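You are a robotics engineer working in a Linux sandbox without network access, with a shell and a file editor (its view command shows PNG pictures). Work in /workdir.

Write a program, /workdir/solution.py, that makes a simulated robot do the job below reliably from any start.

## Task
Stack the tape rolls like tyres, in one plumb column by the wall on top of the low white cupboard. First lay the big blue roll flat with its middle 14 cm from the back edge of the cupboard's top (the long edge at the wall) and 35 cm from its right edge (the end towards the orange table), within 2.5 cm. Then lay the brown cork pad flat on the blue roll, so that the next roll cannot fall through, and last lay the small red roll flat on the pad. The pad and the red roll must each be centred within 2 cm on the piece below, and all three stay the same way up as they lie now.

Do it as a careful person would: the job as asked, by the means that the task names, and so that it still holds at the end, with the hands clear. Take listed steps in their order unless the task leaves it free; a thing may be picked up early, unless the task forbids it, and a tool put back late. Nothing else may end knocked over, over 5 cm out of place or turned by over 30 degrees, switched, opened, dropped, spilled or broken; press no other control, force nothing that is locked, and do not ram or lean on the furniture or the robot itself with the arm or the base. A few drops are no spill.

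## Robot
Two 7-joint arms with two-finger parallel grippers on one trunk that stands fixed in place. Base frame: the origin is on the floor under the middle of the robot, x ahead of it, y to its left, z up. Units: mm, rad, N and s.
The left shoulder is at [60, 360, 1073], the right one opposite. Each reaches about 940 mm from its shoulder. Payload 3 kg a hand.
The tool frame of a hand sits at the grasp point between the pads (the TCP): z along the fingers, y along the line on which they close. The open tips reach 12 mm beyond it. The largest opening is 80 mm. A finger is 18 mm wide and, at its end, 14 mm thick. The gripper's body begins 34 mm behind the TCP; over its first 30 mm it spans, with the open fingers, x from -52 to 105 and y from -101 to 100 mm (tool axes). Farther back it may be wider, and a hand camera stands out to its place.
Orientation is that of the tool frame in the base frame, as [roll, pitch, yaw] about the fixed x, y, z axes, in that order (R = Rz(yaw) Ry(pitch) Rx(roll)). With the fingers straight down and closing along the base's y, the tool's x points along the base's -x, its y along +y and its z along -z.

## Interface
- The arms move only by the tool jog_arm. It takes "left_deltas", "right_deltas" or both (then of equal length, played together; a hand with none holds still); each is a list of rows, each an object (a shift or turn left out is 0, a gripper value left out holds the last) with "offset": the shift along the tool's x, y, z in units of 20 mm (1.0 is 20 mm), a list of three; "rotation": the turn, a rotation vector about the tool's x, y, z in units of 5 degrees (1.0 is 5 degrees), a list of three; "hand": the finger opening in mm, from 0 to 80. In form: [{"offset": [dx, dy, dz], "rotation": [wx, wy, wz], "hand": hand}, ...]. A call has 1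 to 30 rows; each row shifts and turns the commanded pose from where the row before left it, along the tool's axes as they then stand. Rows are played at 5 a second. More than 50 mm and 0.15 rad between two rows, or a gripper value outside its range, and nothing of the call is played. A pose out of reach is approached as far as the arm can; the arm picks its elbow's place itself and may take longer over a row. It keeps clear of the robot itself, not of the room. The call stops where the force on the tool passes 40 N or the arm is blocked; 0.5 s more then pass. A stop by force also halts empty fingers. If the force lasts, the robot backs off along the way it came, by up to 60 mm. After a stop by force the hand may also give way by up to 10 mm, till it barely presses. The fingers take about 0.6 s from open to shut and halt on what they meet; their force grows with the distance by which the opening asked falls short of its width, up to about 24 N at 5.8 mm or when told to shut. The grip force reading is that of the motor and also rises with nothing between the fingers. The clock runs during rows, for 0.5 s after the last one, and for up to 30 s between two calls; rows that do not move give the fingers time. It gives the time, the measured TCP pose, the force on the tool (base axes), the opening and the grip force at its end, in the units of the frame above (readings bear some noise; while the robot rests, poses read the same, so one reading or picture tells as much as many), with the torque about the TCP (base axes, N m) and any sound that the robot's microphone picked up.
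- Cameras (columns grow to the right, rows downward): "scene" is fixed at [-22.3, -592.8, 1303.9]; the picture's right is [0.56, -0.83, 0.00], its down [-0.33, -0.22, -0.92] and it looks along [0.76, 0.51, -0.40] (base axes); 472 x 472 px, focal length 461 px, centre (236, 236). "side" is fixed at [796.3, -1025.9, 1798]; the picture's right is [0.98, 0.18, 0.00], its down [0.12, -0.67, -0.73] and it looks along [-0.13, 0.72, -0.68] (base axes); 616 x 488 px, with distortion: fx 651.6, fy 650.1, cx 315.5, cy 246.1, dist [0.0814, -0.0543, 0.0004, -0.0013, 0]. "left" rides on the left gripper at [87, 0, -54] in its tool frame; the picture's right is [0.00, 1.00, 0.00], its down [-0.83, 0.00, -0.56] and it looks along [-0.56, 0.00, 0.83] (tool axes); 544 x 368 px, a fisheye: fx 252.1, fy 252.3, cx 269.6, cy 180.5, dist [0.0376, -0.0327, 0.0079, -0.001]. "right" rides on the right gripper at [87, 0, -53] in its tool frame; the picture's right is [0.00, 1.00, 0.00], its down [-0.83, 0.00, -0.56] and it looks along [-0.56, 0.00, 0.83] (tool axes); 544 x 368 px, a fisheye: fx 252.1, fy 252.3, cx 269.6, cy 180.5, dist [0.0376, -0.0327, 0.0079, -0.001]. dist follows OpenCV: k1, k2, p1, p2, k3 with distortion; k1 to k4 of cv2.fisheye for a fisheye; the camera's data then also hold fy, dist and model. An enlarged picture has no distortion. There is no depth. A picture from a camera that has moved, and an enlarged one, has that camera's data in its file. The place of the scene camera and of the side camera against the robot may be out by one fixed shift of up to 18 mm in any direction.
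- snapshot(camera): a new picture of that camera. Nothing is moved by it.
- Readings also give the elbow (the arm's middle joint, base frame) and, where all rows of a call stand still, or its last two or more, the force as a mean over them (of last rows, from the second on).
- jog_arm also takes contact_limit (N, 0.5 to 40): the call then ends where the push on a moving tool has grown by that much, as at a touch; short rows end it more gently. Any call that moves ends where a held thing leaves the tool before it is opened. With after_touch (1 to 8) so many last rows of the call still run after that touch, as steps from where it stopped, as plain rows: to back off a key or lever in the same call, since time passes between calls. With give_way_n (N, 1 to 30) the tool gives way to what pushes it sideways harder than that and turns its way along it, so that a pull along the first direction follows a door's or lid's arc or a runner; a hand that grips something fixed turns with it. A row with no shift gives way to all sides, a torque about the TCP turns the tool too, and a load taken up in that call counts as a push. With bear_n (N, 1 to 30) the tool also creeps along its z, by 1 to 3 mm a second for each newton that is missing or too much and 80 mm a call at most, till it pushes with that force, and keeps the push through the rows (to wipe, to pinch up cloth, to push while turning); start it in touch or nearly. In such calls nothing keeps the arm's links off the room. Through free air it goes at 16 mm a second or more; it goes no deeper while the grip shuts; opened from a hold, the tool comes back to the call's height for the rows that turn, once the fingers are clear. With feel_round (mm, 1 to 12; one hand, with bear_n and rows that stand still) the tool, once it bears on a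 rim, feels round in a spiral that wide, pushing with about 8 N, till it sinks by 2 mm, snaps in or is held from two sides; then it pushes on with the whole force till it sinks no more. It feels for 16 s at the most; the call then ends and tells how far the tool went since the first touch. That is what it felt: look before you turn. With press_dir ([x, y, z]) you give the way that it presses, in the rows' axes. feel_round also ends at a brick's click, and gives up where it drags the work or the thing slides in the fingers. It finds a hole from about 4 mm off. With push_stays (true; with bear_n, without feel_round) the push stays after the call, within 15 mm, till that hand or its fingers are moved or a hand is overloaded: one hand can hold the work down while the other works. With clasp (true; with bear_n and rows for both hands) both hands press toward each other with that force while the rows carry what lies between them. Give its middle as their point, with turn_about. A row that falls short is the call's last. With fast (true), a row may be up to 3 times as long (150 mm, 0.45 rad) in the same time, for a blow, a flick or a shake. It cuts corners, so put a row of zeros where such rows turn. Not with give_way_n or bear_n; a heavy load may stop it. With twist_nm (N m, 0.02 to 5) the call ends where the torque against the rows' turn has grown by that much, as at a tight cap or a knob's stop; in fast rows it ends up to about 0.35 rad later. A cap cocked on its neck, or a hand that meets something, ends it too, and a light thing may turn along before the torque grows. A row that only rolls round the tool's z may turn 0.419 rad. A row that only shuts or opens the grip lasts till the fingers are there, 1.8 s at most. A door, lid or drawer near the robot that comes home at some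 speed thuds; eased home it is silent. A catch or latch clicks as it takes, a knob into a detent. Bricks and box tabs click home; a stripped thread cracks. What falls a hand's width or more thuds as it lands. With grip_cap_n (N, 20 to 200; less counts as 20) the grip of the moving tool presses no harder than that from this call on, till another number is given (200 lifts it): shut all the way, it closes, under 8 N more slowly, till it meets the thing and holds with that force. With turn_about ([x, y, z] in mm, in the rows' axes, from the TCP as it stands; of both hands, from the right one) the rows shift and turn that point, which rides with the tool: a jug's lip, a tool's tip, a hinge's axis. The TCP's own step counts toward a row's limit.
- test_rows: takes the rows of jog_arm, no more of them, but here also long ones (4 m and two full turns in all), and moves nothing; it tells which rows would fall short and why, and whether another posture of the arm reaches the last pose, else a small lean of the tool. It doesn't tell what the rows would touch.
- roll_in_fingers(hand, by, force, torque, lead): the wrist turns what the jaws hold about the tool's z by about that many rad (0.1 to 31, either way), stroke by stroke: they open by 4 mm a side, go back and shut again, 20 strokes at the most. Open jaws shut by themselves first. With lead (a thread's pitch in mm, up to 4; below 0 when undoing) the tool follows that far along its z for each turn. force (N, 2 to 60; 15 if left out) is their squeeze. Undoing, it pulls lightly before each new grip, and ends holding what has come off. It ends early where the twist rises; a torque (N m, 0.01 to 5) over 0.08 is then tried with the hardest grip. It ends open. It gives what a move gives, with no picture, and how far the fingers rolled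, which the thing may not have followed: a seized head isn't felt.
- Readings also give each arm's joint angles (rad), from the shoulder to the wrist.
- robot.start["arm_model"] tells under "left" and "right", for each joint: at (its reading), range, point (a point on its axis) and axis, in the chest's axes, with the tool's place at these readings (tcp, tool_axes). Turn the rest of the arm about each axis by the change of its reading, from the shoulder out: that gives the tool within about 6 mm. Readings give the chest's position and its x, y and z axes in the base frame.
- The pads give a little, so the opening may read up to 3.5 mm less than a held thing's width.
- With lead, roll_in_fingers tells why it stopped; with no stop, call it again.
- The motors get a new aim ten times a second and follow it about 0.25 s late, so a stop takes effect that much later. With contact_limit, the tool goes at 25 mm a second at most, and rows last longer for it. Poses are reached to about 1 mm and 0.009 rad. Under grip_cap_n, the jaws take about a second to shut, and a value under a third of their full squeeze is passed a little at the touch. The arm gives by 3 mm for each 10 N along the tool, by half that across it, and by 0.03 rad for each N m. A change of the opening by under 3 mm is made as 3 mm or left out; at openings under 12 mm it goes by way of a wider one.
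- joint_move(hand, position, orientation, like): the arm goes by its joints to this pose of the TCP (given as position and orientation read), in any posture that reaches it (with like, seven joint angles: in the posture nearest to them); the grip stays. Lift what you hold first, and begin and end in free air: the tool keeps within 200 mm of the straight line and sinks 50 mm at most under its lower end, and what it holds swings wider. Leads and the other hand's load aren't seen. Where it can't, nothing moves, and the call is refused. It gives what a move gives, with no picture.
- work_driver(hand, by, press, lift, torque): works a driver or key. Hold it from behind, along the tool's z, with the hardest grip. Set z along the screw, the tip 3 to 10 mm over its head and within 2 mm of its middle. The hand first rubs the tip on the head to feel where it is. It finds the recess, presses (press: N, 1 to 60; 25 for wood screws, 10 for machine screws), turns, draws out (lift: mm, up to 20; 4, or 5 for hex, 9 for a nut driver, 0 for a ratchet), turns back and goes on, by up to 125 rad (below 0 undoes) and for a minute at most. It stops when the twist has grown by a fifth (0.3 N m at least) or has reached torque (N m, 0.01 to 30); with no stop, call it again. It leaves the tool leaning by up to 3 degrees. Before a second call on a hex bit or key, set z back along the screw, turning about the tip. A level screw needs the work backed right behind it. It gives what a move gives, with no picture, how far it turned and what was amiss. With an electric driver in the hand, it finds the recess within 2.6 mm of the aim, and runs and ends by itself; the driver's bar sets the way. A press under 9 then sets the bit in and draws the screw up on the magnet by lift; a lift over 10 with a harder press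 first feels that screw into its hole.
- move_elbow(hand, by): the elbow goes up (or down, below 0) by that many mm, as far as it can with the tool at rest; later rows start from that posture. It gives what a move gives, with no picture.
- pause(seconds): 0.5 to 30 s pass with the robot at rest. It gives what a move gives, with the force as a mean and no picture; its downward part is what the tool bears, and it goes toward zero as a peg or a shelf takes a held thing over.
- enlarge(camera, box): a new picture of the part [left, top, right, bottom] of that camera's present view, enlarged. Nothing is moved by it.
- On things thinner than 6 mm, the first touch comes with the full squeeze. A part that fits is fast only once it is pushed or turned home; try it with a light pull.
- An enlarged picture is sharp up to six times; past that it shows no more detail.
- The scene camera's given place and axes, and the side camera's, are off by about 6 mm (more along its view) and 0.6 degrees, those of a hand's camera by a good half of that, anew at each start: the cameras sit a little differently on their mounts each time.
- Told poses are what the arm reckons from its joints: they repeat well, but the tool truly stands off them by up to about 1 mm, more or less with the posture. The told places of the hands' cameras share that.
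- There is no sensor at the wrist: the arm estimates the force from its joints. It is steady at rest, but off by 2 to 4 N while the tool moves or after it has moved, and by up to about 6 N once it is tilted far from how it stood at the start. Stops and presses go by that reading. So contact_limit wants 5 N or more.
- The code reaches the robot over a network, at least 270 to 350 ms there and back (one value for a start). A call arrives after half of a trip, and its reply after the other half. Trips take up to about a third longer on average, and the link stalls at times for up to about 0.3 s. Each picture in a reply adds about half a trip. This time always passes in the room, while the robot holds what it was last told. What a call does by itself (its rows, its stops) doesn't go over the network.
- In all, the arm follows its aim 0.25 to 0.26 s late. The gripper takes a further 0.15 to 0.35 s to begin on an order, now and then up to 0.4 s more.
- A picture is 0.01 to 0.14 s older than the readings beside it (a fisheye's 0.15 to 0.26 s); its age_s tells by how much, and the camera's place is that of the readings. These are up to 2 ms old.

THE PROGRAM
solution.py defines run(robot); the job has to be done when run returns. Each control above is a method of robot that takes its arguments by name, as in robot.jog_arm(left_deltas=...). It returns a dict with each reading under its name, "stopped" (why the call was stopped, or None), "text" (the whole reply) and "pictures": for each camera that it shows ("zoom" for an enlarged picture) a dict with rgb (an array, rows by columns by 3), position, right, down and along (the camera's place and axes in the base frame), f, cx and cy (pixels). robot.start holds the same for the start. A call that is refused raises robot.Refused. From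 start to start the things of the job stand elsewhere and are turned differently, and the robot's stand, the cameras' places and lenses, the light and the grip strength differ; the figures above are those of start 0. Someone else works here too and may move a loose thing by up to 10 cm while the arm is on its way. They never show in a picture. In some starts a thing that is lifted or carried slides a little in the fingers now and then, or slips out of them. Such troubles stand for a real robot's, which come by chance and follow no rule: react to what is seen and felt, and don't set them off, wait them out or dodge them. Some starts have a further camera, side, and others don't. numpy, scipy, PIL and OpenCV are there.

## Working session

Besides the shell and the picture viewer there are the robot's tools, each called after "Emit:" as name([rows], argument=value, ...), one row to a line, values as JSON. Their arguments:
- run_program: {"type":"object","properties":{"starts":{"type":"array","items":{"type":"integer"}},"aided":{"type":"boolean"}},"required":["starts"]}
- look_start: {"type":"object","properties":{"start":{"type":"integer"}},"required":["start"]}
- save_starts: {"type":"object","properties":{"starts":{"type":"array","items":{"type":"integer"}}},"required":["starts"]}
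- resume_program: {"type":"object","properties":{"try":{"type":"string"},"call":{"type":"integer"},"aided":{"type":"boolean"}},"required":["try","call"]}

Start 0 reads:
clock: 0.0
left_position: [539.6, 168.1, 1070.1]
left_orientation: [3.141, 0.0, -3.141]
left_ft_force: [0.0, 0.0, 0.0]
left_wrist_torque: [0.0, 0.0, 0.0]
left_grip_width: 79.9
left_gripper_force: 0.0
left_joint angles: [0.297, -0.091, 0.082, 2.178, 0.009, 1.054, 0.375]
left_elbow: [109.1, 338.0, 1394.9]
right_position: [522.1, -374.3, 1018.8]
right_orientation: [3.14, -0.002, -3.141]
right_ft_force: [0.0, 0.0, 0.0]
right_wrist_torque: [0.0, 0.0, 0.0]
right_grip_width: 79.9
right_gripper_force: 0.0
right_joint angles: [-0.051, -0.188, 0.019, 2.426, 0.005, 0.904, -0.035]
right_elbow: [82.1, -359.8, 1399.0]
chest position: [-0.1, 0.1, 1072.9]
chest axes: [[1.0, 0.0, 0.0], [0.0, 1.0, 0.0], [0.0, 0.0, 1.0]]
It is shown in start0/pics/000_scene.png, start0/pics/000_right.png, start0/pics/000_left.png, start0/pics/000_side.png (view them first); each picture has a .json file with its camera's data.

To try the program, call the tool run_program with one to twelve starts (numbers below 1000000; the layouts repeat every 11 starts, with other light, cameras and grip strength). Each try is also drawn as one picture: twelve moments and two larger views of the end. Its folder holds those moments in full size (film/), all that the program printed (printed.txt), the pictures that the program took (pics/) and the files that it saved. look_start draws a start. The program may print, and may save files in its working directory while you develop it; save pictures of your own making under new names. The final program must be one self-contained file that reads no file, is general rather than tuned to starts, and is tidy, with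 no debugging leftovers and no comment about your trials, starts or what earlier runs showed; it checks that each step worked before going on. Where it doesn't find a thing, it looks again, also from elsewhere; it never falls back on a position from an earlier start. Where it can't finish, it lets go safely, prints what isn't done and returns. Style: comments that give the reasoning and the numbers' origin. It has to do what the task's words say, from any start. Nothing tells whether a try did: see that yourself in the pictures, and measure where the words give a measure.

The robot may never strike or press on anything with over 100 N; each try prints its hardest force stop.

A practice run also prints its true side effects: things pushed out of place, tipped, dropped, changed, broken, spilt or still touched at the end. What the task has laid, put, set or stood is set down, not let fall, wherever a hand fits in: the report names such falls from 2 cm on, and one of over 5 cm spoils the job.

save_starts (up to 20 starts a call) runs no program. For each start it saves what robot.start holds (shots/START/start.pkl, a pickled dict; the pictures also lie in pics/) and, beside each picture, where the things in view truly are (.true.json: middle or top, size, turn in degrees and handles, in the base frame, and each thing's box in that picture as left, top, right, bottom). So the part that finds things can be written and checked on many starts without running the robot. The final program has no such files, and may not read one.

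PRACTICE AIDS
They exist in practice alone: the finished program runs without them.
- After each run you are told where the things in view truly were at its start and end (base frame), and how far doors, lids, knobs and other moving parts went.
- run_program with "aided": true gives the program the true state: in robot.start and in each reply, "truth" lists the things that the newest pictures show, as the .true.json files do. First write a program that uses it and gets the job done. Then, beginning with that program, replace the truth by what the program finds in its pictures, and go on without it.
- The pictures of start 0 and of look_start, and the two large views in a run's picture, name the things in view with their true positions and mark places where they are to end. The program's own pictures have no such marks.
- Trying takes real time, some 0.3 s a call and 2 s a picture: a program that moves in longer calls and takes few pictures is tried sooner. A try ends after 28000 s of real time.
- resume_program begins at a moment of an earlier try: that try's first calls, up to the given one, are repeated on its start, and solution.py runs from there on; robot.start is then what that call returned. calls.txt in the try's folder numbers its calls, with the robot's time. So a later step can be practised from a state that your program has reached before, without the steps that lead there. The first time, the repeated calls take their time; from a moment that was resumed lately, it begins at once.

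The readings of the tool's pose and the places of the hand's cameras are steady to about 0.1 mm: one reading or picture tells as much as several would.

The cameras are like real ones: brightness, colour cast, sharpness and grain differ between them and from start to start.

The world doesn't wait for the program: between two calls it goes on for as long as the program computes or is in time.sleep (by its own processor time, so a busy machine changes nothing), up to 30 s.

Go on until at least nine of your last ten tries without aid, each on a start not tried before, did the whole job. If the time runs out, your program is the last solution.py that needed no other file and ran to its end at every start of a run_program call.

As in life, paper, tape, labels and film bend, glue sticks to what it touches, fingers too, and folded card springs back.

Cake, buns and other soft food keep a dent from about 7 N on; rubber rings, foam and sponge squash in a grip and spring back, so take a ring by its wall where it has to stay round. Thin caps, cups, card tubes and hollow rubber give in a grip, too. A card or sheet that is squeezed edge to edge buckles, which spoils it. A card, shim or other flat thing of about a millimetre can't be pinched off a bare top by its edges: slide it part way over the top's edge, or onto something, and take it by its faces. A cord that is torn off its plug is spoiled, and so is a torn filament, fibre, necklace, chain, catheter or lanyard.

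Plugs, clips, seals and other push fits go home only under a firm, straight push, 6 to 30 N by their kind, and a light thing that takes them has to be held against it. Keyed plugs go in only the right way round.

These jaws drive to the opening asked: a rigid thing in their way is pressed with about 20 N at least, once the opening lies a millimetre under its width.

```bash
cd /workdir; ls -laR . | head -50; for f in start0/pics/*.json; do echo $f; cat $f; echo; done; nproc; python3 -c "import cv2, scipy, numpy; print(cv2.__version__, scipy.__version__, numpy.__version__)"; pip list 2>/dev/null
```

```text
.:
total 16
drwxr-xr-x  4 agent agent 4096 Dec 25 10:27 .
drwxr-xr-x 22 root  root  4096 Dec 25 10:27 ..
drwxr-xr-x  2 agent agent 4096 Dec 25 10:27 pics
drwxr-xr-x  3 agent agent 4096 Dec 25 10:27 start0

./pics:
total 8
drwxr-xr-x 2 agent agent 4096 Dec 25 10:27 .
drwxr-xr-x 4 agent agent 4096 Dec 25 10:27 ..

./start0:
total 12
drwxr-xr-x 3 agent agent 4096 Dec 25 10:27 .
drwxr-xr-x 4 agent agent 4096 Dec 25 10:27 ..
drwxr-xr-x 2 agent agent 4096 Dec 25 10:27 pics

./start0/pics:
total 1216
drwxr-xr-x 2 agent agent   4096 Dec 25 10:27 .
drwxr-xr-x 3 agent agent   4096 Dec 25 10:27 ..
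-rw-r--r-- 1 agent agent    270 Jan  1  1970 000_left.json
-rw-r--r-- 1 agent agent 255364 Jan  1  1970 000_left.png
-rw-r--r-- 1 agent agent    267 Jan  1  1970 000_right.json
-rw-r--r-- 1 agent agent 303023 Jan  1  1970 000_right.png
-rw-r--r-- 1 agent agent    196 Jan  1  1970 000_scene.json
-rw-r--r-- 1 agent agent 310158 Jan  1  1970 000_scene.png
-rw-r--r-- 1 agent agent    276 Jan  1  1970 000_side.json
-rw-r--r-- 1 agent agent 346470 Jan  1  1970 000_side.png
start0/pics/000_left.json
{"position": [453.2, 168.3, 1122.9], "right": [-0.0009, 1.0, -0.0001], "down": [0.8265, 0.0008, 0.5631], "along": [0.5631, 0.0003, -0.8265], "f": 252.1, "cx": 269.6, "cy": 180.5, "fy": 252.3, "dist": [0.0376, -0.0327, 0.0079, -0.001], "model": "fisheye", "age_s": 0.249}
start0/pics/000_right.json
{"position": [435.6, -373.0, 1072.6], "right": [-0.0, 1.0, 0.001], "down": [0.8269, -0.0005, 0.5624], "along": [0.5624, 0.0008, -0.8269], "f": 252.1, "cx": 269.6, "cy": 180.5, "fy": 252.3, "dist": [0.0376, -0.0327, 0.0079, -0.001], "model": "fisheye", "age_s": 0.238}
start0/pics/000_scene.json
{"position": [-22.3, -592.8, 1303.9], "right": [0.5555, -0.8315, 0.0], "down": [-0.3337, -0.2229, -0.9159], "along": [0.7616, 0.5088, -0.4013], "f": 461.1, "cx": 236.0, "cy": 236.0, "age_s": 0.06}
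start0/pics/000_side.json
{"position": [796.3, -1025.9, 1798.0], "right": [0.9834, 0.1816, 0.0], "down": [0.1244, -0.6733, -0.7289], "along": [-0.1324, 0.7167, -0.6847], "f": 651.6, "cx": 315.5, "cy": 246.1, "fy": 650.1, "dist": [0.0814, -0.0543, 0.0004, -0.0013, 0], "model": "radial", "age_s": 0.073}
2
4.12.0 1.16.1 2.3.5
```

View /workdir/start0/pics/000_scene.png

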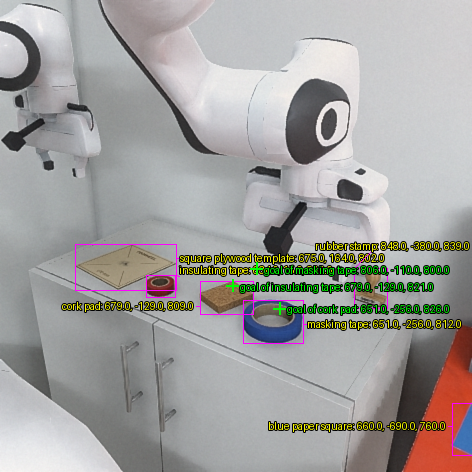

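View /workdir/start0/pics/000_right.png

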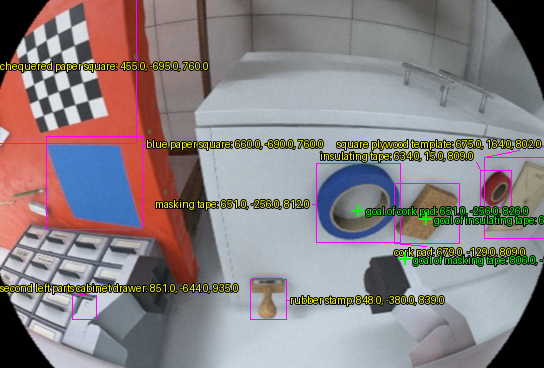

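View /workdir/start0/pics/000_left.png

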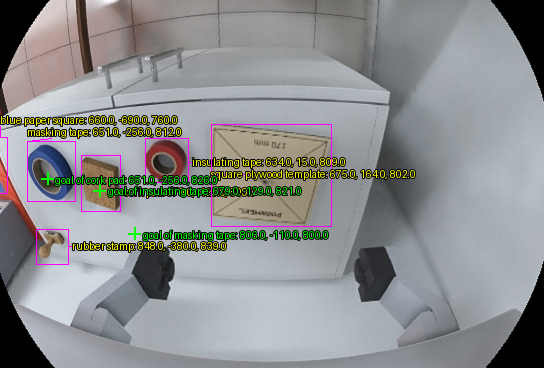

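View /workdir/start0/pics/000_side.png

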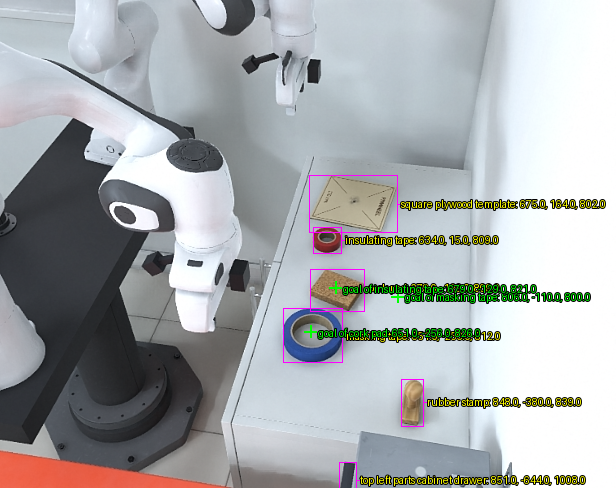

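Emit:
save_starts(starts=[0,1,2,3,4,5,6,7,8,9,10,11,12,13,14,15,16,17,18,19])

```text
shots/0: start.pkl, pics/000_scene.true.json, pics/000_right.true.json, pics/000_left.true.json, pics/000_side.true.json
shots/1: start.pkl, pics/000_scene.true.json, pics/000_right.true.json, pics/000_left.true.json, pics/000_side.true.json
shots/2: start.pkl, pics/000_scene.true.json, pics/000_right.true.json, pics/000_left.true.json, pics/000_side.true.json
shots/3: start.pkl, pics/000_scene.true.json, pics/000_right.true.json, pics/000_left.true.json, pics/000_side.true.json
shots/4: start.pkl, pics/000_scene.true.json, pics/000_right.true.json, pics/000_left.true.json, pics/000_side.true.json
shots/5: start.pkl, pics/000_scene.true.json, pics/000_right.true.json, pics/000_left.true.json, pics/000_side.true.json
shots/6: start.pkl, pics/000_scene.true.json, pics/000_right.true.json, pics/000_left.true.json, pics/000_side.true.json
shots/7: start.pkl, pics/000_scene.true.json, pics/000_right.true.json, pics/000_left.true.json, pics/000_side.true.json
shots/8: start.pkl, pics/000_scene.true.json, pics/000_right.true.json, pics/000_left.true.json, pics/000_side.true.json
shots/9: start.pkl, pics/000_scene.true.json, pics/000_right.true.json, pics/000_left.true.json, pics/000_side.true.json
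shots/10: start.pkl, pics/000_scene.true.json, pics/000_right.true.json, pics/000_left.true.json, pics/000_side.true.json
shots/11: start.pkl, pics/000_scene.true.json, pics/000_right.true.json, pics/000_left.true.json, pics/000_side.true.json
shots/12: start.pkl, pics/000_scene.true.json, pics/000_right.true.json, pics/000_left.true.json, pics/000_side.true.json
shots/13: start.pkl, pics/000_scene.true.json, pics/000_right.true.json, pics/000_left.true.json, pics/000_side.true.json
shots/14: start.pkl, pics/000_scene.true.json, pics/000_right.true.json, pics/000_left.true.json, pics/000_side.true.json
shots/15: start.pkl, pics/000_scene.true.json, pics/000_right.true.json, pics/000_left.true.json, pics/000_side.true.json
shots/16: start.pkl, pics/000_scene.true.json, pics/000_right.true.json, pics/000_left.true.json, pics/000_side.true.json
shots/17: start.pkl, pics/000_scene.true.json, pics/000_right.true.json, pics/000_left.true.json, pics/000_side.true.json
shots/18: start.pkl, pics/000_scene.true.json, pics/000_right.true.json, pics/000_left.true.json, pics/000_side.true.json
shots/19: start.pkl, pics/000_scene.true.json, pics/000_right.true.json, pics/000_left.true.json, pics/000_side.true.json
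```

```bash
cd /workdir; ls shots/0 shots/0/pics; for f in shots/0/pics/*.true.json; do echo $f; cat $f; echo; done; python3 -c "
import pickle
d=pickle.load(open('shots/0/start.pkl','rb'))
for k,v in d.items():
    if k=='pictures':
        for c,p in v.items(): print(c,{a:(b.shape if a=='rgb' else b) for a,b in p.items()})
    else: print(k,repr(v))
"
```

```text
shots/0:
pics
start.pkl

shots/0/pics:
000_left.json
000_left.png
000_left.true.json
000_right.json
000_right.png
000_right.true.json
000_scene.json
000_scene.png
000_scene.true.json
000_side.json
000_side.png
000_side.true.json
shots/0/pics/000_left.true.json
{"time_s": 0.0, "things": [{"name": "masking tape", "centre": [651.0, -256.0, 812.0], "size": [112.0, 112.0, 25.0], "yaw": 92.0, "tilt": 0, "foot_top_z": [800.0, 825.0], "box": [27, 141, 75, 201]}, {"name": "cupboard top", "top": [748.0, -60.0, 800.0], "size": [790.0, 390.0], "yaw": -90.0}, {"name": "cork pad", "centre": [679.0, -129.0, 809.0], "size": [90.0, 70.0, 18.0], "yaw": 161.0, "tilt": 0, "foot_top_z": [800.0, 818.0], "box": [81, 155, 120, 211]}, {"name": "insulating tape", "centre": [634.0, 15.0, 809.0], "size": [62.0, 62.0, 19.0], "yaw": -59.0, "tilt": 0, "foot_top_z": [800.0, 819.0], "box": [145, 138, 188, 182]}, {"name": "square plywood template", "centre": [675.0, 164.0, 802.0], "size": [170.0, 170.0, 4.0], "yaw": -97.0, "tilt": 0, "foot_top_z": [800.0, 804.0], "box": [211, 124, 331, 226]}, {"name": "rubber stamp", "centre": [848.0, -380.0, 839.0], "size": [62.0, 32.0, 78.0], "yaw": -90.0, "tilt": 0, "foot_top_z": [800.0, 878.0], "handles": [[848.0, -380.0, 861.0]], "box": [36, 229, 68, 264]}, {"name": "chequered paper square", "centre": [455.0, -695.0, 760.0], "corners": [[546.0, -774.0, 760.0], [534.0, -604.0, 760.0], [364.0, -616.0, 761.0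], [376.0, -786.0, 760.0]], "top_z": 761.0, "own_corners": [[364.0, -616.0, 761.0], [376.0, -786.0, 760.0], [546.0, -774.0, 760.0], [534.0, -604.0, 760.0]], "lies_open": 1.0}, {"name": "top left parts cabinet drawer", "centre": [851.0, -644.0, 1008.0], "handles": [[768.0, -644.0, 1023.0]], "moves": "slides", "axis": [-1.0, 0.0, 0.0], "now": 0.0, "shut_open": [0.0, 125.0]}, {"name": "blue paper square", "centre": [660.0, -690.0, 760.0], "corners": [[752.0, -613.0, 760.0], [583.0, -598.0, 760.0], [568.0, -767.0, 761.0], [737.0, -782.0, 761.0]], "top_z": 761.0, "own_corners": [[583.0, -598.0, 760.0], [568.0, -767.0, 761.0], [737.0, -782.0, 761.0], [752.0, -613.0, 760.0]], "lies_open": 1.0, "box": [-19, 137, 7, 193]}, {"name": "second left parts cabinet drawer", "centre": [851.0, -644.0, 935.0], "handles": [[768.0, -644.0, 950.0]], "moves": "slides", "axis": [-1.0, 0.0, 0.0], "now": 0.0, "shut_open": [0.0, 125.0]}]}
shots/0/pics/000_right.true.json
{"time_s": 0.0, "things": [{"name": "masking tape", "centre": [651.0, -256.0, 812.0], "size": [112.0, 112.0, 25.0], "yaw": 92.0, "tilt": 0, "foot_top_z": [800.0, 825.0], "box": [316, 163, 400, 242]}, {"name": "cupboard top", "top": [748.0, -60.0, 800.0], "size": [790.0, 390.0], "yaw": -90.0}, {"name": "cork pad", "centre": [679.0, -129.0, 809.0], "size": [90.0, 70.0, 18.0], "yaw": 161.0, "tilt": 0, "foot_top_z": [800.0, 818.0], "box": [394, 183, 459, 243]}, {"name": "insulating tape", "centre": [634.0, 15.0, 809.0], "size": [62.0, 62.0, 19.0], "yaw": -59.0, "tilt": 0, "foot_top_z": [800.0, 819.0], "box": [480, 170, 511, 207]}, {"name": "square plywood template", "centre": [675.0, 164.0, 802.0], "size": [170.0, 170.0, 4.0], "yaw": -97.0, "tilt": 0, "foot_top_z": [800.0, 804.0], "box": [484, 157, 555, 238]}, {"name": "rubber stamp",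 "centre": [848.0, -380.0, 839.0], "size": [62.0, 32.0, 78.0], "yaw": -90.0, "tilt": 0, "foot_top_z": [800.0, 878.0], "handles": [[848.0, -380.0, 861.0]], "box": [250, 279, 286, 319]}, {"name": "chequered paper square", "centre": [455.0, -695.0, 760.0], "corners": [[546.0, -774.0, 760.0], [534.0, -604.0, 760.0], [364.0, -616.0, 761.0], [376.0, -786.0, 760.0]], "top_z": 761.0, "own_corners": [[364.0, -616.0, 761.0], [376.0, -786.0, 760.0], [546.0, -774.0, 760.0], [534.0, -604.0, 760.0]], "lies_open": 1.0, "box": [-5, -16, 136, 143]}, {"name": "top left parts cabinet drawer", "centre": [851.0, -644.0, 1008.0], "handles": [[768.0, -644.0, 1023.0]], "moves": "slides", "axis": [-1.0, 0.0, 0.0], "now": 0.0, "shut_open": [0.0, 125.0]}, {"name": "blue paper square", "centre": [660.0, -690.0, 760.0], "corners": [[752.0, -613.0, 760.0], [583.0, -598.0, 760.0], [568.0, -767.0, 761.0], [737.0, -782.0, 761.0]], "top_z": 761.0, "own_corners": [[583.0, -598.0, 760.0], [568.0, -767.0, 761.0], [737.0, -782.0, 761.0], [752.0, -613.0, 760.0]], "lies_open": 1.0, "box": [46, 136, 142, 229]}, {"name": "second left parts cabinet drawer", "centre": [851.0, -644.0, 935.0], "handles": [[768.0, -644.0, 950.0]], "moves": "slides", "axis": [-1.0, 0.0, 0.0], "now": 0.0, "shut_open": [0.0, 125.0], "box": [72, 295, 96, 319]}]}
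shots/0/pics/000_scene.true.json
{"time_s": 0.0, "things": [{"name": "masking tape", "centre": [651.0, -256.0, 812.0], "size": [112.0, 112.0, 25.0], "yaw": 92.0, "tilt": 0, "foot_top_z": [800.0, 825.0], "box": [243, 300, 303, 343]}, {"name": "cupboard top", "top": [748.0, -60.0, 800.0], "size": [790.0, 390.0], "yaw": -90.0}, {"name": "cork pad", "centre": [679.0, -129.0, 809.0], "size": [90.0, 70.0, 18.0], "yaw": 161.0, "tilt": 0, "foot_top_z": [800.0, 818.0], "box": [200, 281, 253, 314]}, {"name": "insulating tape", "centre": [634.0, 15.0, 809.0], "size": [62.0, 62.0, 19.0], "yaw": -59.0, "tilt": 0, "foot_top_z": [800.0, 819.0], "box": [146, 275, 175, 297]}, {"name": "square plywood template", "centre": [675.0, 164.0, 802.0], "size": [170.0, 170.0, 4.0], "yaw": -97.0, "tilt": 0, "foot_top_z": [800.0, 804.0], "box": [75, 244, 176, 290]}, {"name": "rubber stamp", "centre": [848.0, -380.0, 839.0], "size": [62.0, 32.0, 78.0], "yaw": -90.0, "tilt": 0, "foot_top_z": [800.0, 878.0], "handles": [[848.0, -380.0, 861.0]], "box": [354, 268, 387, 308]}, {"name": "chequered paper square", "centre": [455.0, -695.0, 760.0], "corners": [[546.0, -774.0, 760.0], [534.0, -604.0, 760.0], [364.0, -616.0, 761.0], [376.0, -786.0, 760.0]], "top_z": 761.0, "own_corners": [[364.0, -616.0, 761.0], [376.0, -786.0, 760.0], [546.0, -774.0, 760.0], [534.0, -604.0, 760.0]], "lies_open": 1.0}, {"name": "top left parts cabinet drawer", "centre": [851.0, -644.0, 1008.0], "handles": [[768.0, -644.0, 1023.0]], "moves": "slides", "axis": [-1.0, 0.0, 0.0], "now": 0.0, "shut_open": [0.0, 125.0]}, {"name": "blue paper square", "centre": [660.0, -690.0, 760.0], "corners": [[752.0, -613.0, 760.0], [583.0, -598.0, 760.0], [568.0, -767.0, 761.0], [737.0, -782.0, 761.0]], "top_z": 761.0, "own_corners": [[583.0, -598.0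, 760.0], [568.0, -767.0, 761.0], [737.0, -782.0, 761.0], [752.0, -613.0, 760.0]], "lies_open": 1.0, "box": [452, 403, 472, 455]}, {"name": "second left parts cabinet drawer", "centre": [851.0, -644.0, 935.0], "handles": [[768.0, -644.0, 950.0]], "moves": "slides", "axis": [-1.0, 0.0, 0.0], "now": 0.0, "shut_open": [0.0, 125.0]}]}
shots/0/pics/000_side.true.json
{"time_s": 0.0, "things": [{"name": "masking tape", "centre": [651.0, -256.0, 812.0], "size": [112.0, 112.0, 25.0], "yaw": 92.0, "tilt": 0, "foot_top_z": [800.0, 825.0], "box": [283, 308, 342, 362]}, {"name": "cupboard top", "top": [748.0, -60.0, 800.0], "size": [790.0, 390.0], "yaw": -90.0}, {"name": "cork pad", "centre": [679.0, -129.0, 809.0], "size": [90.0, 70.0, 18.0], "yaw": 161.0, "tilt": 0, "foot_top_z": [800.0, 818.0], "box": [310, 269, 364, 311]}, {"name": "insulating tape", "centre": [634.0, 15.0, 809.0], "size": [62.0, 62.0, 19.0], "yaw": -59.0, "tilt": 0, "foot_top_z": [800.0, 819.0], "box": [313, 227, 341, 253]}, {"name": "square plywood template", "centre": [675.0, 164.0, 802.0], "size": [170.0, 170.0, 4.0], "yaw": -97.0, "tilt": 0, "foot_top_z": [800.0, 804.0], "box": [309, 175, 397, 232]}, {"name": "rubber stamp", "centre": [848.0, -380.0, 839.0], "size": [62.0, 32.0, 78.0], "yaw": -90.0, "tilt": 0, "foot_top_z": [800.0, 878.0], "handles": [[848.0, -380.0, 861.0]], "box": [401, 379, 423, 426]}, {"name": "chequered paper square", "centre": [455.0, -695.0, 760.0], "corners": [[546.0, -774.0, 760.0], [534.0, -604.0, 760.0], [364.0, -616.0, 761.0], [376.0, -786.0, 760.0]], "top_z": 761.0, "own_corners": [[364.0, -616.0, 761.0], [376.0, -786.0, 760.0], [546.0, -774.0, 760.0], [534.0, -604.0, 760.0]], "lies_open": 1.0}, {"name": "top left parts cabinet drawer", "centre": [851.0, -644.0, 1008.0], "handles":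 [[768.0, -644.0, 1023.0]], "moves": "slides", "axis": [-1.0, 0.0, 0.0], "now": 0.0, "shut_open": [0.0, 125.0], "box": [339, 462, 356, 495]}, {"name": "blue paper square", "centre": [660.0, -690.0, 760.0], "corners": [[752.0, -613.0, 760.0], [583.0, -598.0, 760.0], [568.0, -767.0, 761.0], [737.0, -782.0, 761.0]], "top_z": 761.0, "own_corners": [[583.0, -598.0, 760.0], [568.0, -767.0, 761.0], [737.0, -782.0, 761.0], [752.0, -613.0, 760.0]], "lies_open": 1.0}, {"name": "second left parts cabinet drawer", "centre": [851.0, -644.0, 935.0], "handles": [[768.0, -644.0, 950.0]], "moves": "slides", "axis": [-1.0, 0.0, 0.0], "now": 0.0, "shut_open": [0.0, 125.0]}]}
stopped None
text 'clock: 0.0\nleft_position: [539.6, 168.1, 1070.1]\nleft_orientation: [3.141, 0.0, -3.141]\nleft_ft_force: [0.0, 0.0, 0.0]\nleft_wrist_torque: [0.0, 0.0, 0.0]\nleft_grip_width: 79.9\nleft_gripper_force: 0.0\nleft_joint angles: [0.297, -0.091, 0.082, 2.178, 0.009, 1.054, 0.375]\nleft_elbow: [109.1, 338.0, 1394.9]\nright_position: [522.1, -374.3, 1018.8]\nright_orientation: [3.14, -0.002, -3.141]\nright_ft_force: [0.0, 0.0, 0.0]\nright_wrist_torque: [0.0, 0.0, 0.0]\nright_grip_width: 79.9\nright_gripper_force: 0.0\nright_joint angles: [-0.051, -0.188, 0.019, 2.426, 0.005, 0.904, -0.035]\nright_elbow: [82.1, -359.8, 1399.0]\nchest position: [-0.1, 0.1, 1072.9]\nchest axes: [[1.0, 0.0, 0.0], [0.0, 1.0, 0.0], [0.0, 0.0, 1.0]]'
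clock 0.0
left_position [539.6, 168.1, 1070.1]
left_orientation [3.141, 0.0, -3.141]
left_ft_force [0.0, 0.0, 0.0]
left_wrist_torque [0.0, 0.0, 0.0]
left_grip_width 79.9
left_gripper_force 0.0
left_joint angles [0.297, -0.091, 0.082, 2.178, 0.009, 1.054, 0.375]
left_elbow [109.1, 338.0, 1394.9]
right_position [522.1, -374.3, 1018.8]
right_orientation [3.14, -0.002, -3.141]
right_ft_force [0.0, 0.0, 0.0]
right_wrist_torque [0.0, 0.0, 0.0]
right_grip_width 79.9
right_gripper_force 0.0
right_joint angles [-0.051, -0.188, 0.019, 2.426, 0.005, 0.904, -0.035]
right_elbow [82.1, -359.8, 1399.0]
chest position [-0.1, 0.1, 1072.9]
chest axes [[1.0, 0.0, 0.0], [0.0, 1.0, 0.0], [0.0, 0.0, 1.0]]
scene {'position': array([ -22.3, -592.8, 1303.9]), 'right': array([ 0.5555, -0.8315,  0.    ]), 'down': array([-0.3337, -0.2229, -0.9159]), 'along': array([ 0.7616,  0.5088, -0.4013]), 'f': 461.1, 'cx': 236.0, 'cy': 236.0, 'age_s': 0.06, 'rgb': (472, 472, 3)}
right {'position': array([ 435.6, -373. , 1072.6]), 'right': array([-0.   ,  1.   ,  0.001]), 'down': array([ 8.269e-01, -5.000e-04,  5.624e-01]), 'along': array([ 5.624e-01,  8.000e-04, -8.269e-01]), 'f': 252.1, 'cx': 269.6, 'cy': 180.5, 'fy': 252.3, 'dist': array([ 0.0376, -0.0327,  0.0079, -0.001 ]), 'model': 'fisheye', 'age_s': 0.238, 'rgb': (368, 544, 3)}
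left {'position': array([ 453.2,  168.3, 1122.9]), 'right': array([-9.e-04,  1.e+00, -1.e-04]), 'down': array([8.265e-01, 8.000e-04, 5.631e-01]), 'along': array([ 5.631e-01,  3.000e-04, -8.265e-01]), 'f': 252.1, 'cx': 269.6, 'cy': 180.5, 'fy': 252.3, 'dist': array([ 0.0376, -0.0327,  0.0079, -0.001 ]), 'model': 'fisheye', 'age_s': 0.249, 'rgb': (368, 544, 3)}
side {'position': array([  796.3, -1025.9,  1798. ]), 'right': array([0.9834, 0.1816, 0.    ]), 'down': array([ 0.1244, -0.6733, -0.7289]), 'along': array([-0.1324,  0.7167, -0.6847]), 'f': 651.6, 'cx': 315.5, 'cy': 246.1, 'fy': 650.1, 'dist': array([ 0.0814, -0.0543,  0.0004, -0.0013,  0.    ]), 'model': 'radial', 'age_s': 0.073, 'rgb': (488, 616, 3)}
arm_model {'left': {'at': [0.29688, -0.09006, 0.08186, 2.1773, 0.00873, 1.054, 0.37455], 'range': [[-2.86234, 2.86234], [-1.72788, 1.72788], [-2.86234, 2.86234], [0.10472, 3.03687], [-2.86234, 2.86234], [-0.57596, 3.12414], [-3.64774, 2.07694]], 'point': [[60.0, 360.0, 0.0], [60.0, 360.0, 0.0], [32.8, 368.3, 314.7], [109.1, 337.9, 322.1], [457.6, 200.3, 204.1], [457.6, 200.3, 204.1], [539.5, 168.1, 97.1]], 'axis': [[0.0, 0.0, -1.0], [0.2925, 0.9563, 0.0], [0.086, -0.0263, -0.9959], [0.3694, 0.9292, 0.0074], [-0.8092, 0.3178, 0.4941], [0.3654, 0.9308, -0.0003], [0.0001, 0.0002, 1.0]], 'slides': [False, False, False, False, False, False, False], 'tcp': [539.5, 168.1, -2.9], 'tool_axes': [[-1.0, -0.0004, 0.0001], [-0.0004, 1.0, -0.0002], [-0.0001, -0.0002, -1.0]]}, 'right': {'at': [-0.04992, -0.18797, 0.0185, 2.42601, 0.00576, 0.90478, -0.03491], 'range': [[-2.86234, 2.86234], [-1.72788, 1.72788], [-2.86234, 2.86234], [0.10472, 3.03687], [-2.86234, 2.86234], [-0.57596, 3.12414], [-3.64774, 2.07694]], 'point': [[60.0, -360.0, 0.0], [60.0, -360.0, 0.0], [1.0, -357.0, 310.4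], [82.0, -359.6, 325.8], [434.5, -371.4, 153.0], [434.5, -371.4, 153.0], [522.3, -374.4, 45.9]], 'axis': [[0.0, 0.0, 1.0], [0.05, 0.9988, 0.0], [-0.1866, 0.0093, 0.9824], [0.0319, 0.9995, -0.0034], [0.785, -0.0272, -0.6189], [0.0354, 0.9994, 0.0011], [-0.0013, 0.0011, -1.0]], 'slides': [False, False, False, False, False, False, False], 'tcp': [522.2, -374.3, -54.1], 'tool_axes': [[-1.0, 0.0005, 0.0013], [0.0005, 1.0, 0.0011], [-0.0013, 0.0011, -1.0]]}}
```

```bash
cd /workdir; mkdir -p dev; cat > dev/summ.py <<'E'
import json,glob,pickle,sys
for s in map(int,sys.argv[1:]):
    T={}
    for f in glob.glob(f'shots/{s}/pics/*.true.json'):
        for t in json.load(open(f))['things']: T[t['name']]=t
    d=pickle.load(open(f'shots/{s}/start.pkl','rb'))
    print('---',s,list(d['pictures']),'L',d['left_position'],d['left_orientation'],'R',d['right_position'],d['right_orientation'],'chest',d['chest position'], 'scene',d['pictures']['scene']['position'])
    for n,t in T.items():
        if 'drawer' in n or 'paper' in n: continue
        print('   ',n,t.get('centre',t.get('top')),t.get('size'),t.get('yaw'))
E
python3 dev/summ.py $(seq 0 19)
```

```text
--- 0 ['scene', 'right', 'left', 'side'] L [539.6, 168.1, 1070.1] [3.141, 0.0, -3.141] R [522.1, -374.3, 1018.8] [3.14, -0.002, -3.141] chest [-0.1, 0.1, 1072.9] scene [ -22.3 -592.8 1303.9]
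    masking tape [651.0, -256.0, 812.0] [112.0, 112.0, 25.0] 92.0
    cupboard top [748.0, -60.0, 800.0] [790.0, 390.0] -90.0
    cork pad [679.0, -129.0, 809.0] [90.0, 70.0, 18.0] 161.0
    insulating tape [634.0, 15.0, 809.0] [62.0, 62.0, 19.0] -59.0
    square plywood template [675.0, 164.0, 802.0] [170.0, 170.0, 4.0] -97.0
    rubber stamp [848.0, -380.0, 839.0] [62.0, 32.0, 78.0] -90.0
--- 1 ['scene', 'right', 'left', 'side'] L [485.4, -6.3, 1040.2] [-3.142, 0.0, 3.141] R [442.2, -486.2, 1022.3] [-3.142, -0.002, -3.141] chest [0.0, 0.0, 1072.9] scene [ 136.8 -944.2 1132.4]
    masking tape [334.0, -367.0, 812.0] [112.0, 112.0, 25.0] -16.0
    cupboard top [448.0, -60.0, 800.0] [790.0, 390.0] -90.0
    cork pad [352.0, -86.0, 809.0] [90.0, 70.0, 18.0] 95.0
    insulating tape [449.0, -238.0, 809.0] [62.0, 62.0, 19.0] 153.0
    rubber stamp [548.0, -380.0, 839.0] [62.0, 32.0, 78.0] -90.0
    square plywood template [375.0, 84.0, 802.0] [170.0, 170.0, 4.0] -97.0
--- 2 ['scene', 'right', 'left', 'side'] L [481.1, 61.5, 1039.5] [3.141, -0.002, 3.141] R [478.9, -355.6, 1060.5] [-3.141, 0.0, -3.142] chest [-0.1, 0.1, 1072.9] scene [  81.  -814.3 1244.9]
    masking tape [516.0, -364.0, 812.0] [112.0, 112.0, 25.0] 176.0
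    cupboard top [648.0, -60.0, 800.0] [790.0, 390.0] -90.0
    cork pad [582.0, -68.0, 809.0] [90.0, 70.0, 18.0] 178.0
    insulating tape [664.0, -261.0, 809.0] [62.0, 62.0, 19.0] -3.0
    square plywood template [575.0, 96.0, 802.0] [170.0, 170.0, 4.0] -97.0
    rubber stamp [748.0, -380.0, 839.0] [62.0, 32.0, 78.0] -90.0
--- 3 ['scene', 'right', 'left', 'side'] L [478.0, -81.5, 1031.4] [3.141, 0.002, 3.138] R [407.1, -533.1, 1012.3] [3.141, 0.0, 3.14] chest [-0.0, 0.2, 1072.8] scene [ -169.8 -1199.   1213.8]
    masking tape [368.0, -418.0, 812.0] [112.0, 112.0, 25.0] -90.0
    cupboard top [448.0, -60.0, 800.0] [790.0, 390.0] -90.0
    cork pad [415.0, -289.0, 809.0] [90.0, 70.0, 18.0] 24.0
    insulating tape [330.0, -171.0, 809.0] [62.0, 62.0, 19.0] 127.0
    rubber stamp [548.0, -380.0, 839.0] [62.0, 32.0, 78.0] -90.0
    square plywood template [375.0, 57.0, 802.0] [170.0, 170.0, 4.0] -97.0
--- 4 ['scene', 'right', 'left', 'side'] L [406.7, -56.7, 1079.9] [-3.142, 0.0, 3.141] R [365.6, -377.8, 1066.0] [-3.141, -0.002, 3.14] chest [0.2, 0.1, 1073.0] scene [ 136.8 -941.1 1280.4]
    masking tape [375.0, -392.0, 812.0] [112.0, 112.0, 25.0] -4.0
    cupboard top [448.0, -110.0, 800.0] [790.0, 390.0] -90.0
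    cork pad [389.0, -257.0, 809.0] [90.0, 70.0, 18.0] -76.0
    insulating tape [362.0, -94.0, 809.0] [62.0, 62.0, 19.0] -54.0
    rubber stamp [548.0, -430.0, 839.0] [62.0, 32.0, 78.0] -90.0
    square plywood template [375.0, 72.0, 802.0] [170.0, 170.0, 4.0] -97.0
--- 5 ['scene', 'right', 'left', 'side'] L [540.4, 125.0, 1063.2] [-3.141, 0.0, -3.142] R [550.9, -294.8, 1092.3] [-3.142, 0.0, -3.141] chest [0.2, -0.2, 1072.9] scene [ 112.5 -930.5 1174.1]
    masking tape [514.0, -139.0, 812.0] [112.0, 112.0, 25.0] 1.0
    cupboard top [448.0, -60.0, 800.0] [790.0, 390.0] -90.0
    cork pad [345.0, -64.0, 809.0] [90.0, 70.0, 18.0] -114.0
    insulating tape [450.0, 71.0, 809.0] [62.0, 62.0, 19.0] 97.0
    rubber stamp [548.0, -380.0, 839.0] [62.0, 32.0, 78.0] -90.0
    square plywood template [343.0, 235.0, 802.0] [170.0, 170.0, 4.0] -97.0
--- 6 ['scene', 'right', 'left', 'side'] L [536.4, 6.8, 1110.0] [-3.14, 0.002, 3.136] R [367.4, -386.6, 1052.6] [-3.141, 0.0, -3.141] chest [0.3, 0.1, 1073.1] scene [ 271.5 -915.5 1320.3]
    masking tape [400.0, -342.0, 812.0] [112.0, 112.0, 25.0] 90.0
    cupboard top [498.0, -60.0, 800.0] [790.0, 390.0] -90.0
    cork pad [436.0, -167.0, 809.0] [90.0, 70.0, 18.0] 118.0
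    insulating tape [360.0, -55.0, 809.0] [62.0, 62.0, 19.0] -72.0
    rubber stamp [598.0, -380.0, 839.0] [62.0, 32.0, 78.0] -90.0
    square plywood template [425.0, 174.0, 802.0] [170.0, 170.0, 4.0] -97.0
--- 7 ['scene', 'right', 'left', 'side'] L [408.9, 39.8, 1053.9] [-3.141, 0.0, 3.141] R [475.9, -375.1, 1103.0] [3.142, 0.0, -3.142] chest [-0.0, -0.0, 1073.1] scene [ 153.  -999.  1103.5]
    masking tape [477.0, -228.0, 812.0] [112.0, 112.0, 25.0] -8.0
    cupboard top [448.0, -110.0, 800.0] [790.0, 390.0] -90.0
    cork pad [370.0, -54.0, 809.0] [90.0, 70.0, 18.0] 92.0
    insulating tape [357.0, 44.0, 809.0] [62.0, 62.0, 19.0] -21.0
    rubber stamp [548.0, -430.0, 839.0] [62.0, 32.0, 78.0] -90.0
    square plywood template [342.0, 185.0, 802.0] [170.0, 170.0, 4.0] -97.0
--- 8 ['scene', 'right', 'left', 'side'] L [482.0, -55.8, 1027.5] [3.141, 0.0, -3.141] R [477.4, -499.4, 1031.0] [3.14, 0.0, -3.141] chest [-0.1, 0.1, 1073.1] scene [ 172.  -915.5 1276.1]
    masking tape [346.0, -351.0, 812.0] [112.0, 112.0, 25.0] -88.0
    cupboard top [448.0, -60.0, 800.0] [790.0, 390.0] -90.0
    cork pad [519.0, -239.0, 809.0] [90.0, 70.0, 18.0] -76.0
    insulating tape [328.0, -148.0, 809.0] [62.0, 62.0, 19.0] -131.0
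    rubber stamp [548.0, -380.0, 839.0] [62.0, 32.0, 78.0] -90.0
    square plywood template [375.0, 130.0, 802.0] [170.0, 170.0, 4.0] -97.0
--- 9 ['scene', 'right', 'left', 'side'] L [405.5, -63.3, 1069.0] [3.141, 0.0, 3.141] R [338.3, -499.3, 1081.5] [-3.14, 0.004, -3.14] chest [-0.1, -0.0, 1073.0] scene [   71.9 -1224.2  1463.4]
    masking tape [483.0, -464.0, 812.0] [112.0, 112.0, 25.0] 89.0
    cupboard top [498.0, -110.0, 800.0] [790.0, 390.0] -90.0
    cork pad [422.0, -317.0, 809.0] [90.0, 70.0, 18.0] -108.0
    insulating tape [408.0, -114.0, 809.0] [62.0, 62.0, 19.0] -170.0
    square plywood template [425.0, 23.0, 802.0] [170.0, 170.0, 4.0] -97.0
    rubber stamp [598.0, -430.0, 839.0] [62.0, 32.0, 78.0] -90.0
--- 10 ['scene', 'right', 'left', 'side'] L [408.8, 37.7, 1092.5] [-3.14, 0.0, -3.14] R [378.9, -380.5, 1032.7] [3.142, 0.002, -3.14] chest [-0.0, -0.1, 1073.0] scene [  206.6 -1280.8  1324.4]
    masking tape [444.0, -246.0, 812.0] [112.0, 112.0, 25.0] -20.0
    cupboard top [448.0, -60.0, 800.0] [790.0, 390.0] -90.0
    cork pad [322.0, -240.0, 809.0] [90.0, 70.0, 18.0] 95.0
    insulating tape [372.0, -107.0, 809.0] [62.0, 62.0, 19.0] -17.0
    rubber stamp [548.0, -380.0, 839.0] [62.0, 32.0, 78.0] -90.0
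    square plywood template [375.0, 111.0, 802.0] [170.0, 170.0, 4.0] -97.0
--- 11 ['scene', 'right', 'left', 'side'] L [549.3, 160.5, 1011.4] [3.141, 0.0, 3.141] R [481.9, -352.5, 1038.7] [3.142, 0.0, -3.141] chest [-0.0, 0.0, 1072.9] scene [ 230.4 -871.8 1122.6]
    masking tape [651.0, -256.0, 812.0] [112.0, 112.0, 25.0] 92.0
    cupboard top [748.0, -60.0, 800.0] [790.0, 390.0] -90.0
    cork pad [679.0, -129.0, 809.0] [90.0, 70.0, 18.0] 161.0
    insulating tape [634.0, 15.0, 809.0] [62.0, 62.0, 19.0] -59.0
    square plywood template [675.0, 164.0, 802.0] [170.0, 170.0, 4.0] -97.0
    rubber stamp [848.0, -380.0, 839.0] [62.0, 32.0, 78.0] -90.0
--- 12 ['scene', 'right', 'left', 'side'] L [485.1, -2.3, 1042.7] [-3.141, 0.0, 3.142] R [410.9, -387.0, 1097.1] [3.142, 0.0, 3.142] chest [0.0, 0.1, 1073.1] scene [ 327.3 -949.9 1224.1]
    masking tape [334.0, -367.0, 812.0] [112.0, 112.0, 25.0] -16.0
    cupboard top [448.0, -60.0, 800.0] [790.0, 390.0] -90.0
    cork pad [352.0, -86.0, 809.0] [90.0, 70.0, 18.0] 95.0
    insulating tape [449.0, -238.0, 809.0] [62.0, 62.0, 19.0] 153.0
    square plywood template [375.0, 84.0, 802.0] [170.0, 170.0, 4.0] -97.0
    rubber stamp [548.0, -380.0, 839.0] [62.0, 32.0, 78.0] -90.0
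--- 13 ['scene', 'right', 'left', 'side'] L [405.9, 61.3, 1084.0] [-3.142, 0.0, 3.141] R [474.6, -467.8, 1005.4] [3.142, -0.002, -3.142] chest [0.1, -0.1, 1072.9] scene [ 180.1 -876.7 1223.5]
    masking tape [516.0, -364.0, 812.0] [112.0, 112.0, 25.0] 176.0
    cupboard top [648.0, -60.0, 800.0] [790.0, 390.0] -90.0
    cork pad [582.0, -68.0, 809.0] [90.0, 70.0, 18.0] 178.0
    insulating tape [664.0, -261.0, 809.0] [62.0, 62.0, 19.0] -3.0
    square plywood template [575.0, 96.0, 802.0] [170.0, 170.0, 4.0] -97.0
    rubber stamp [748.0, -380.0, 839.0] [62.0, 32.0, 78.0] -90.0
--- 14 ['scene', 'right', 'left', 'side'] L [485.1, -4.2, 1078.8] [3.142, -0.002, -3.14] R [353.9, -403.2, 1030.4] [-3.141, 0.0, -3.141] chest [0.1, -0.1, 1072.9] scene [   66.8 -1233.   1362.3]
    masking tape [368.0, -418.0, 812.0] [112.0, 112.0, 25.0] -90.0
    cupboard top [448.0, -60.0, 800.0] [790.0, 390.0] -90.0
    cork pad [415.0, -289.0, 809.0] [90.0, 70.0, 18.0] 24.0
    insulating tape [330.0, -171.0, 809.0] [62.0, 62.0, 19.0] 127.0
    rubber stamp [548.0, -380.0, 839.0] [62.0, 32.0, 78.0] -90.0
    square plywood template [375.0, 57.0, 802.0] [170.0, 170.0, 4.0] -97.0
--- 15 ['scene', 'right', 'left', 'side'] L [484.8, -15.4, 1068.6] [-3.141, 0.0, 3.141] R [415.9, -550.3, 1011.6] [3.142, 0.0, 3.142] chest [0.1, 0.2, 1073.0] scene [ -246.8 -1137.5  1373.5]
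    masking tape [375.0, -392.0, 812.0] [112.0, 112.0, 25.0] -4.0
    cupboard top [448.0, -110.0, 800.0] [790.0, 390.0] -90.0
    cork pad [389.0, -257.0, 809.0] [90.0, 70.0, 18.0] -76.0
    insulating tape [362.0, -94.0, 809.0] [62.0, 62.0, 19.0] -54.0
    rubber stamp [548.0, -430.0, 839.0] [62.0, 32.0, 78.0] -90.0
    square plywood template [375.0, 72.0, 802.0] [170.0, 170.0, 4.0] -97.0
--- 16 ['scene', 'right', 'left', 'side'] L [404.5, 70.2, 1107.9] [3.141, 0.0, -3.142] R [483.8, -252.8, 1084.9] [-3.142, 0.0, -3.141] chest [0.1, -0.1, 1073.1] scene [  232.1 -1248.2  1423.3]
    masking tape [514.0, -139.0, 812.0] [112.0, 112.0, 25.0] 1.0
    cupboard top [448.0, -60.0, 800.0] [790.0, 390.0] -90.0
    cork pad [345.0, -64.0, 809.0] [90.0, 70.0, 18.0] -114.0
    insulating tape [450.0, 71.0, 809.0] [62.0, 62.0, 19.0] 97.0
    rubber stamp [548.0, -380.0, 839.0] [62.0, 32.0, 78.0] -90.0
    square plywood template [343.0, 235.0, 802.0] [170.0, 170.0, 4.0] -97.0
--- 17 ['scene', 'right', 'left', 'side'] L [515.3, -14.5, 1109.9] [-3.141, 0.0, 3.142] R [372.9, -387.0, 1075.1] [-3.14, 0.002, -3.138] chest [-0.1, -0.1, 1073.0] scene [ 203.9 -941.3 1208.1]
    masking tape [400.0, -342.0, 812.0] [112.0, 112.0, 25.0] 90.0
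    cupboard top [498.0, -60.0, 800.0] [790.0, 390.0] -90.0
    cork pad [436.0, -167.0, 809.0] [90.0, 70.0, 18.0] 118.0
    insulating tape [360.0, -55.0, 809.0] [62.0, 62.0, 19.0] -72.0
    rubber stamp [598.0, -380.0, 839.0] [62.0, 32.0, 78.0] -90.0
    square plywood template [425.0, 174.0, 802.0] [170.0, 170.0, 4.0] -97.0
--- 18 ['scene', 'right', 'left', 'side'] L [482.3, 53.0, 1012.9] [-3.142, 0.0, 3.141] R [545.5, -354.2, 1038.7] [-3.141, 0.0, -3.142] chest [-0.1, -0.1, 1073.0] scene [  55.3 -962.7 1136.1]
    masking tape [477.0, -228.0, 812.0] [112.0, 112.0, 25.0] -8.0
    cupboard top [448.0, -110.0, 800.0] [790.0, 390.0] -90.0
    cork pad [370.0, -54.0, 809.0] [90.0, 70.0, 18.0] 92.0
    insulating tape [357.0, 44.0, 809.0] [62.0, 62.0, 19.0] -21.0
    rubber stamp [548.0, -430.0, 839.0] [62.0, 32.0, 78.0] -90.0
    square plywood template [342.0, 185.0, 802.0] [170.0, 170.0, 4.0] -97.0
--- 19 ['scene', 'right', 'left', 'side'] L [571.4, -6.6, 1093.1] [-3.142, 0.0, -3.141] R [442.5, -459.7, 1100.2] [3.141, -0.002, -3.142] chest [-0.0, -0.1, 1073.1] scene [ 286.1 -960.2 1181.6]
    masking tape [346.0, -351.0, 812.0] [112.0, 112.0, 25.0] -88.0
    cupboard top [448.0, -60.0, 800.0] [790.0, 390.0] -90.0
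    cork pad [519.0, -239.0, 809.0] [90.0, 70.0, 18.0] -76.0
    insulating tape [328.0, -148.0, 809.0] [62.0, 62.0, 19.0] -131.0
    rubber stamp [548.0, -380.0, 839.0] [62.0, 32.0, 78.0] -90.0
    square plywood template [375.0, 130.0, 802.0] [170.0, 170.0, 4.0] -97.0
```

```bash
cd /workdir; cat > dev/mont.py <<'E'
import pickle,sys,numpy as np,cv2
cam=sys.argv[1]; out=sys.argv[2]; cols=int(sys.argv[3])
ims=[]
for s in map(int,sys.argv[4:]):
    d=pickle.load(open(f'shots/{s}/start.pkl','rb'))
    if cam not in d['pictures']: continue
    im=d['pictures'][cam]['rgb'].copy()
    cv2.putText(im,str(s),(5,25),0,0.8,(255,255,0),2)
    ims.append(im)
h=max(i.shape[0] for i in ims); w=max(i.shape[1] for i in ims)
rows=(len(ims)+cols-1)//cols
M=np.zeros((rows*h,cols*w,3),np.uint8)
for k,i in enumerate(ims):
    M[k//cols*h:k//cols*h+i.shape[0],k%cols*w:k%cols*w+i.shape[1]]=i
cv2.imwrite(out,M[...,::-1])
E
python3 dev/mont.py scene dev/m_scene.png 4 $(seq 0 11); python3 dev/mont.py right dev/m_right.png 3 $(seq 0 11); python3 dev/mont.py left dev/m_left.png 3 $(seq 0 11)
```

```text
(no output)
```

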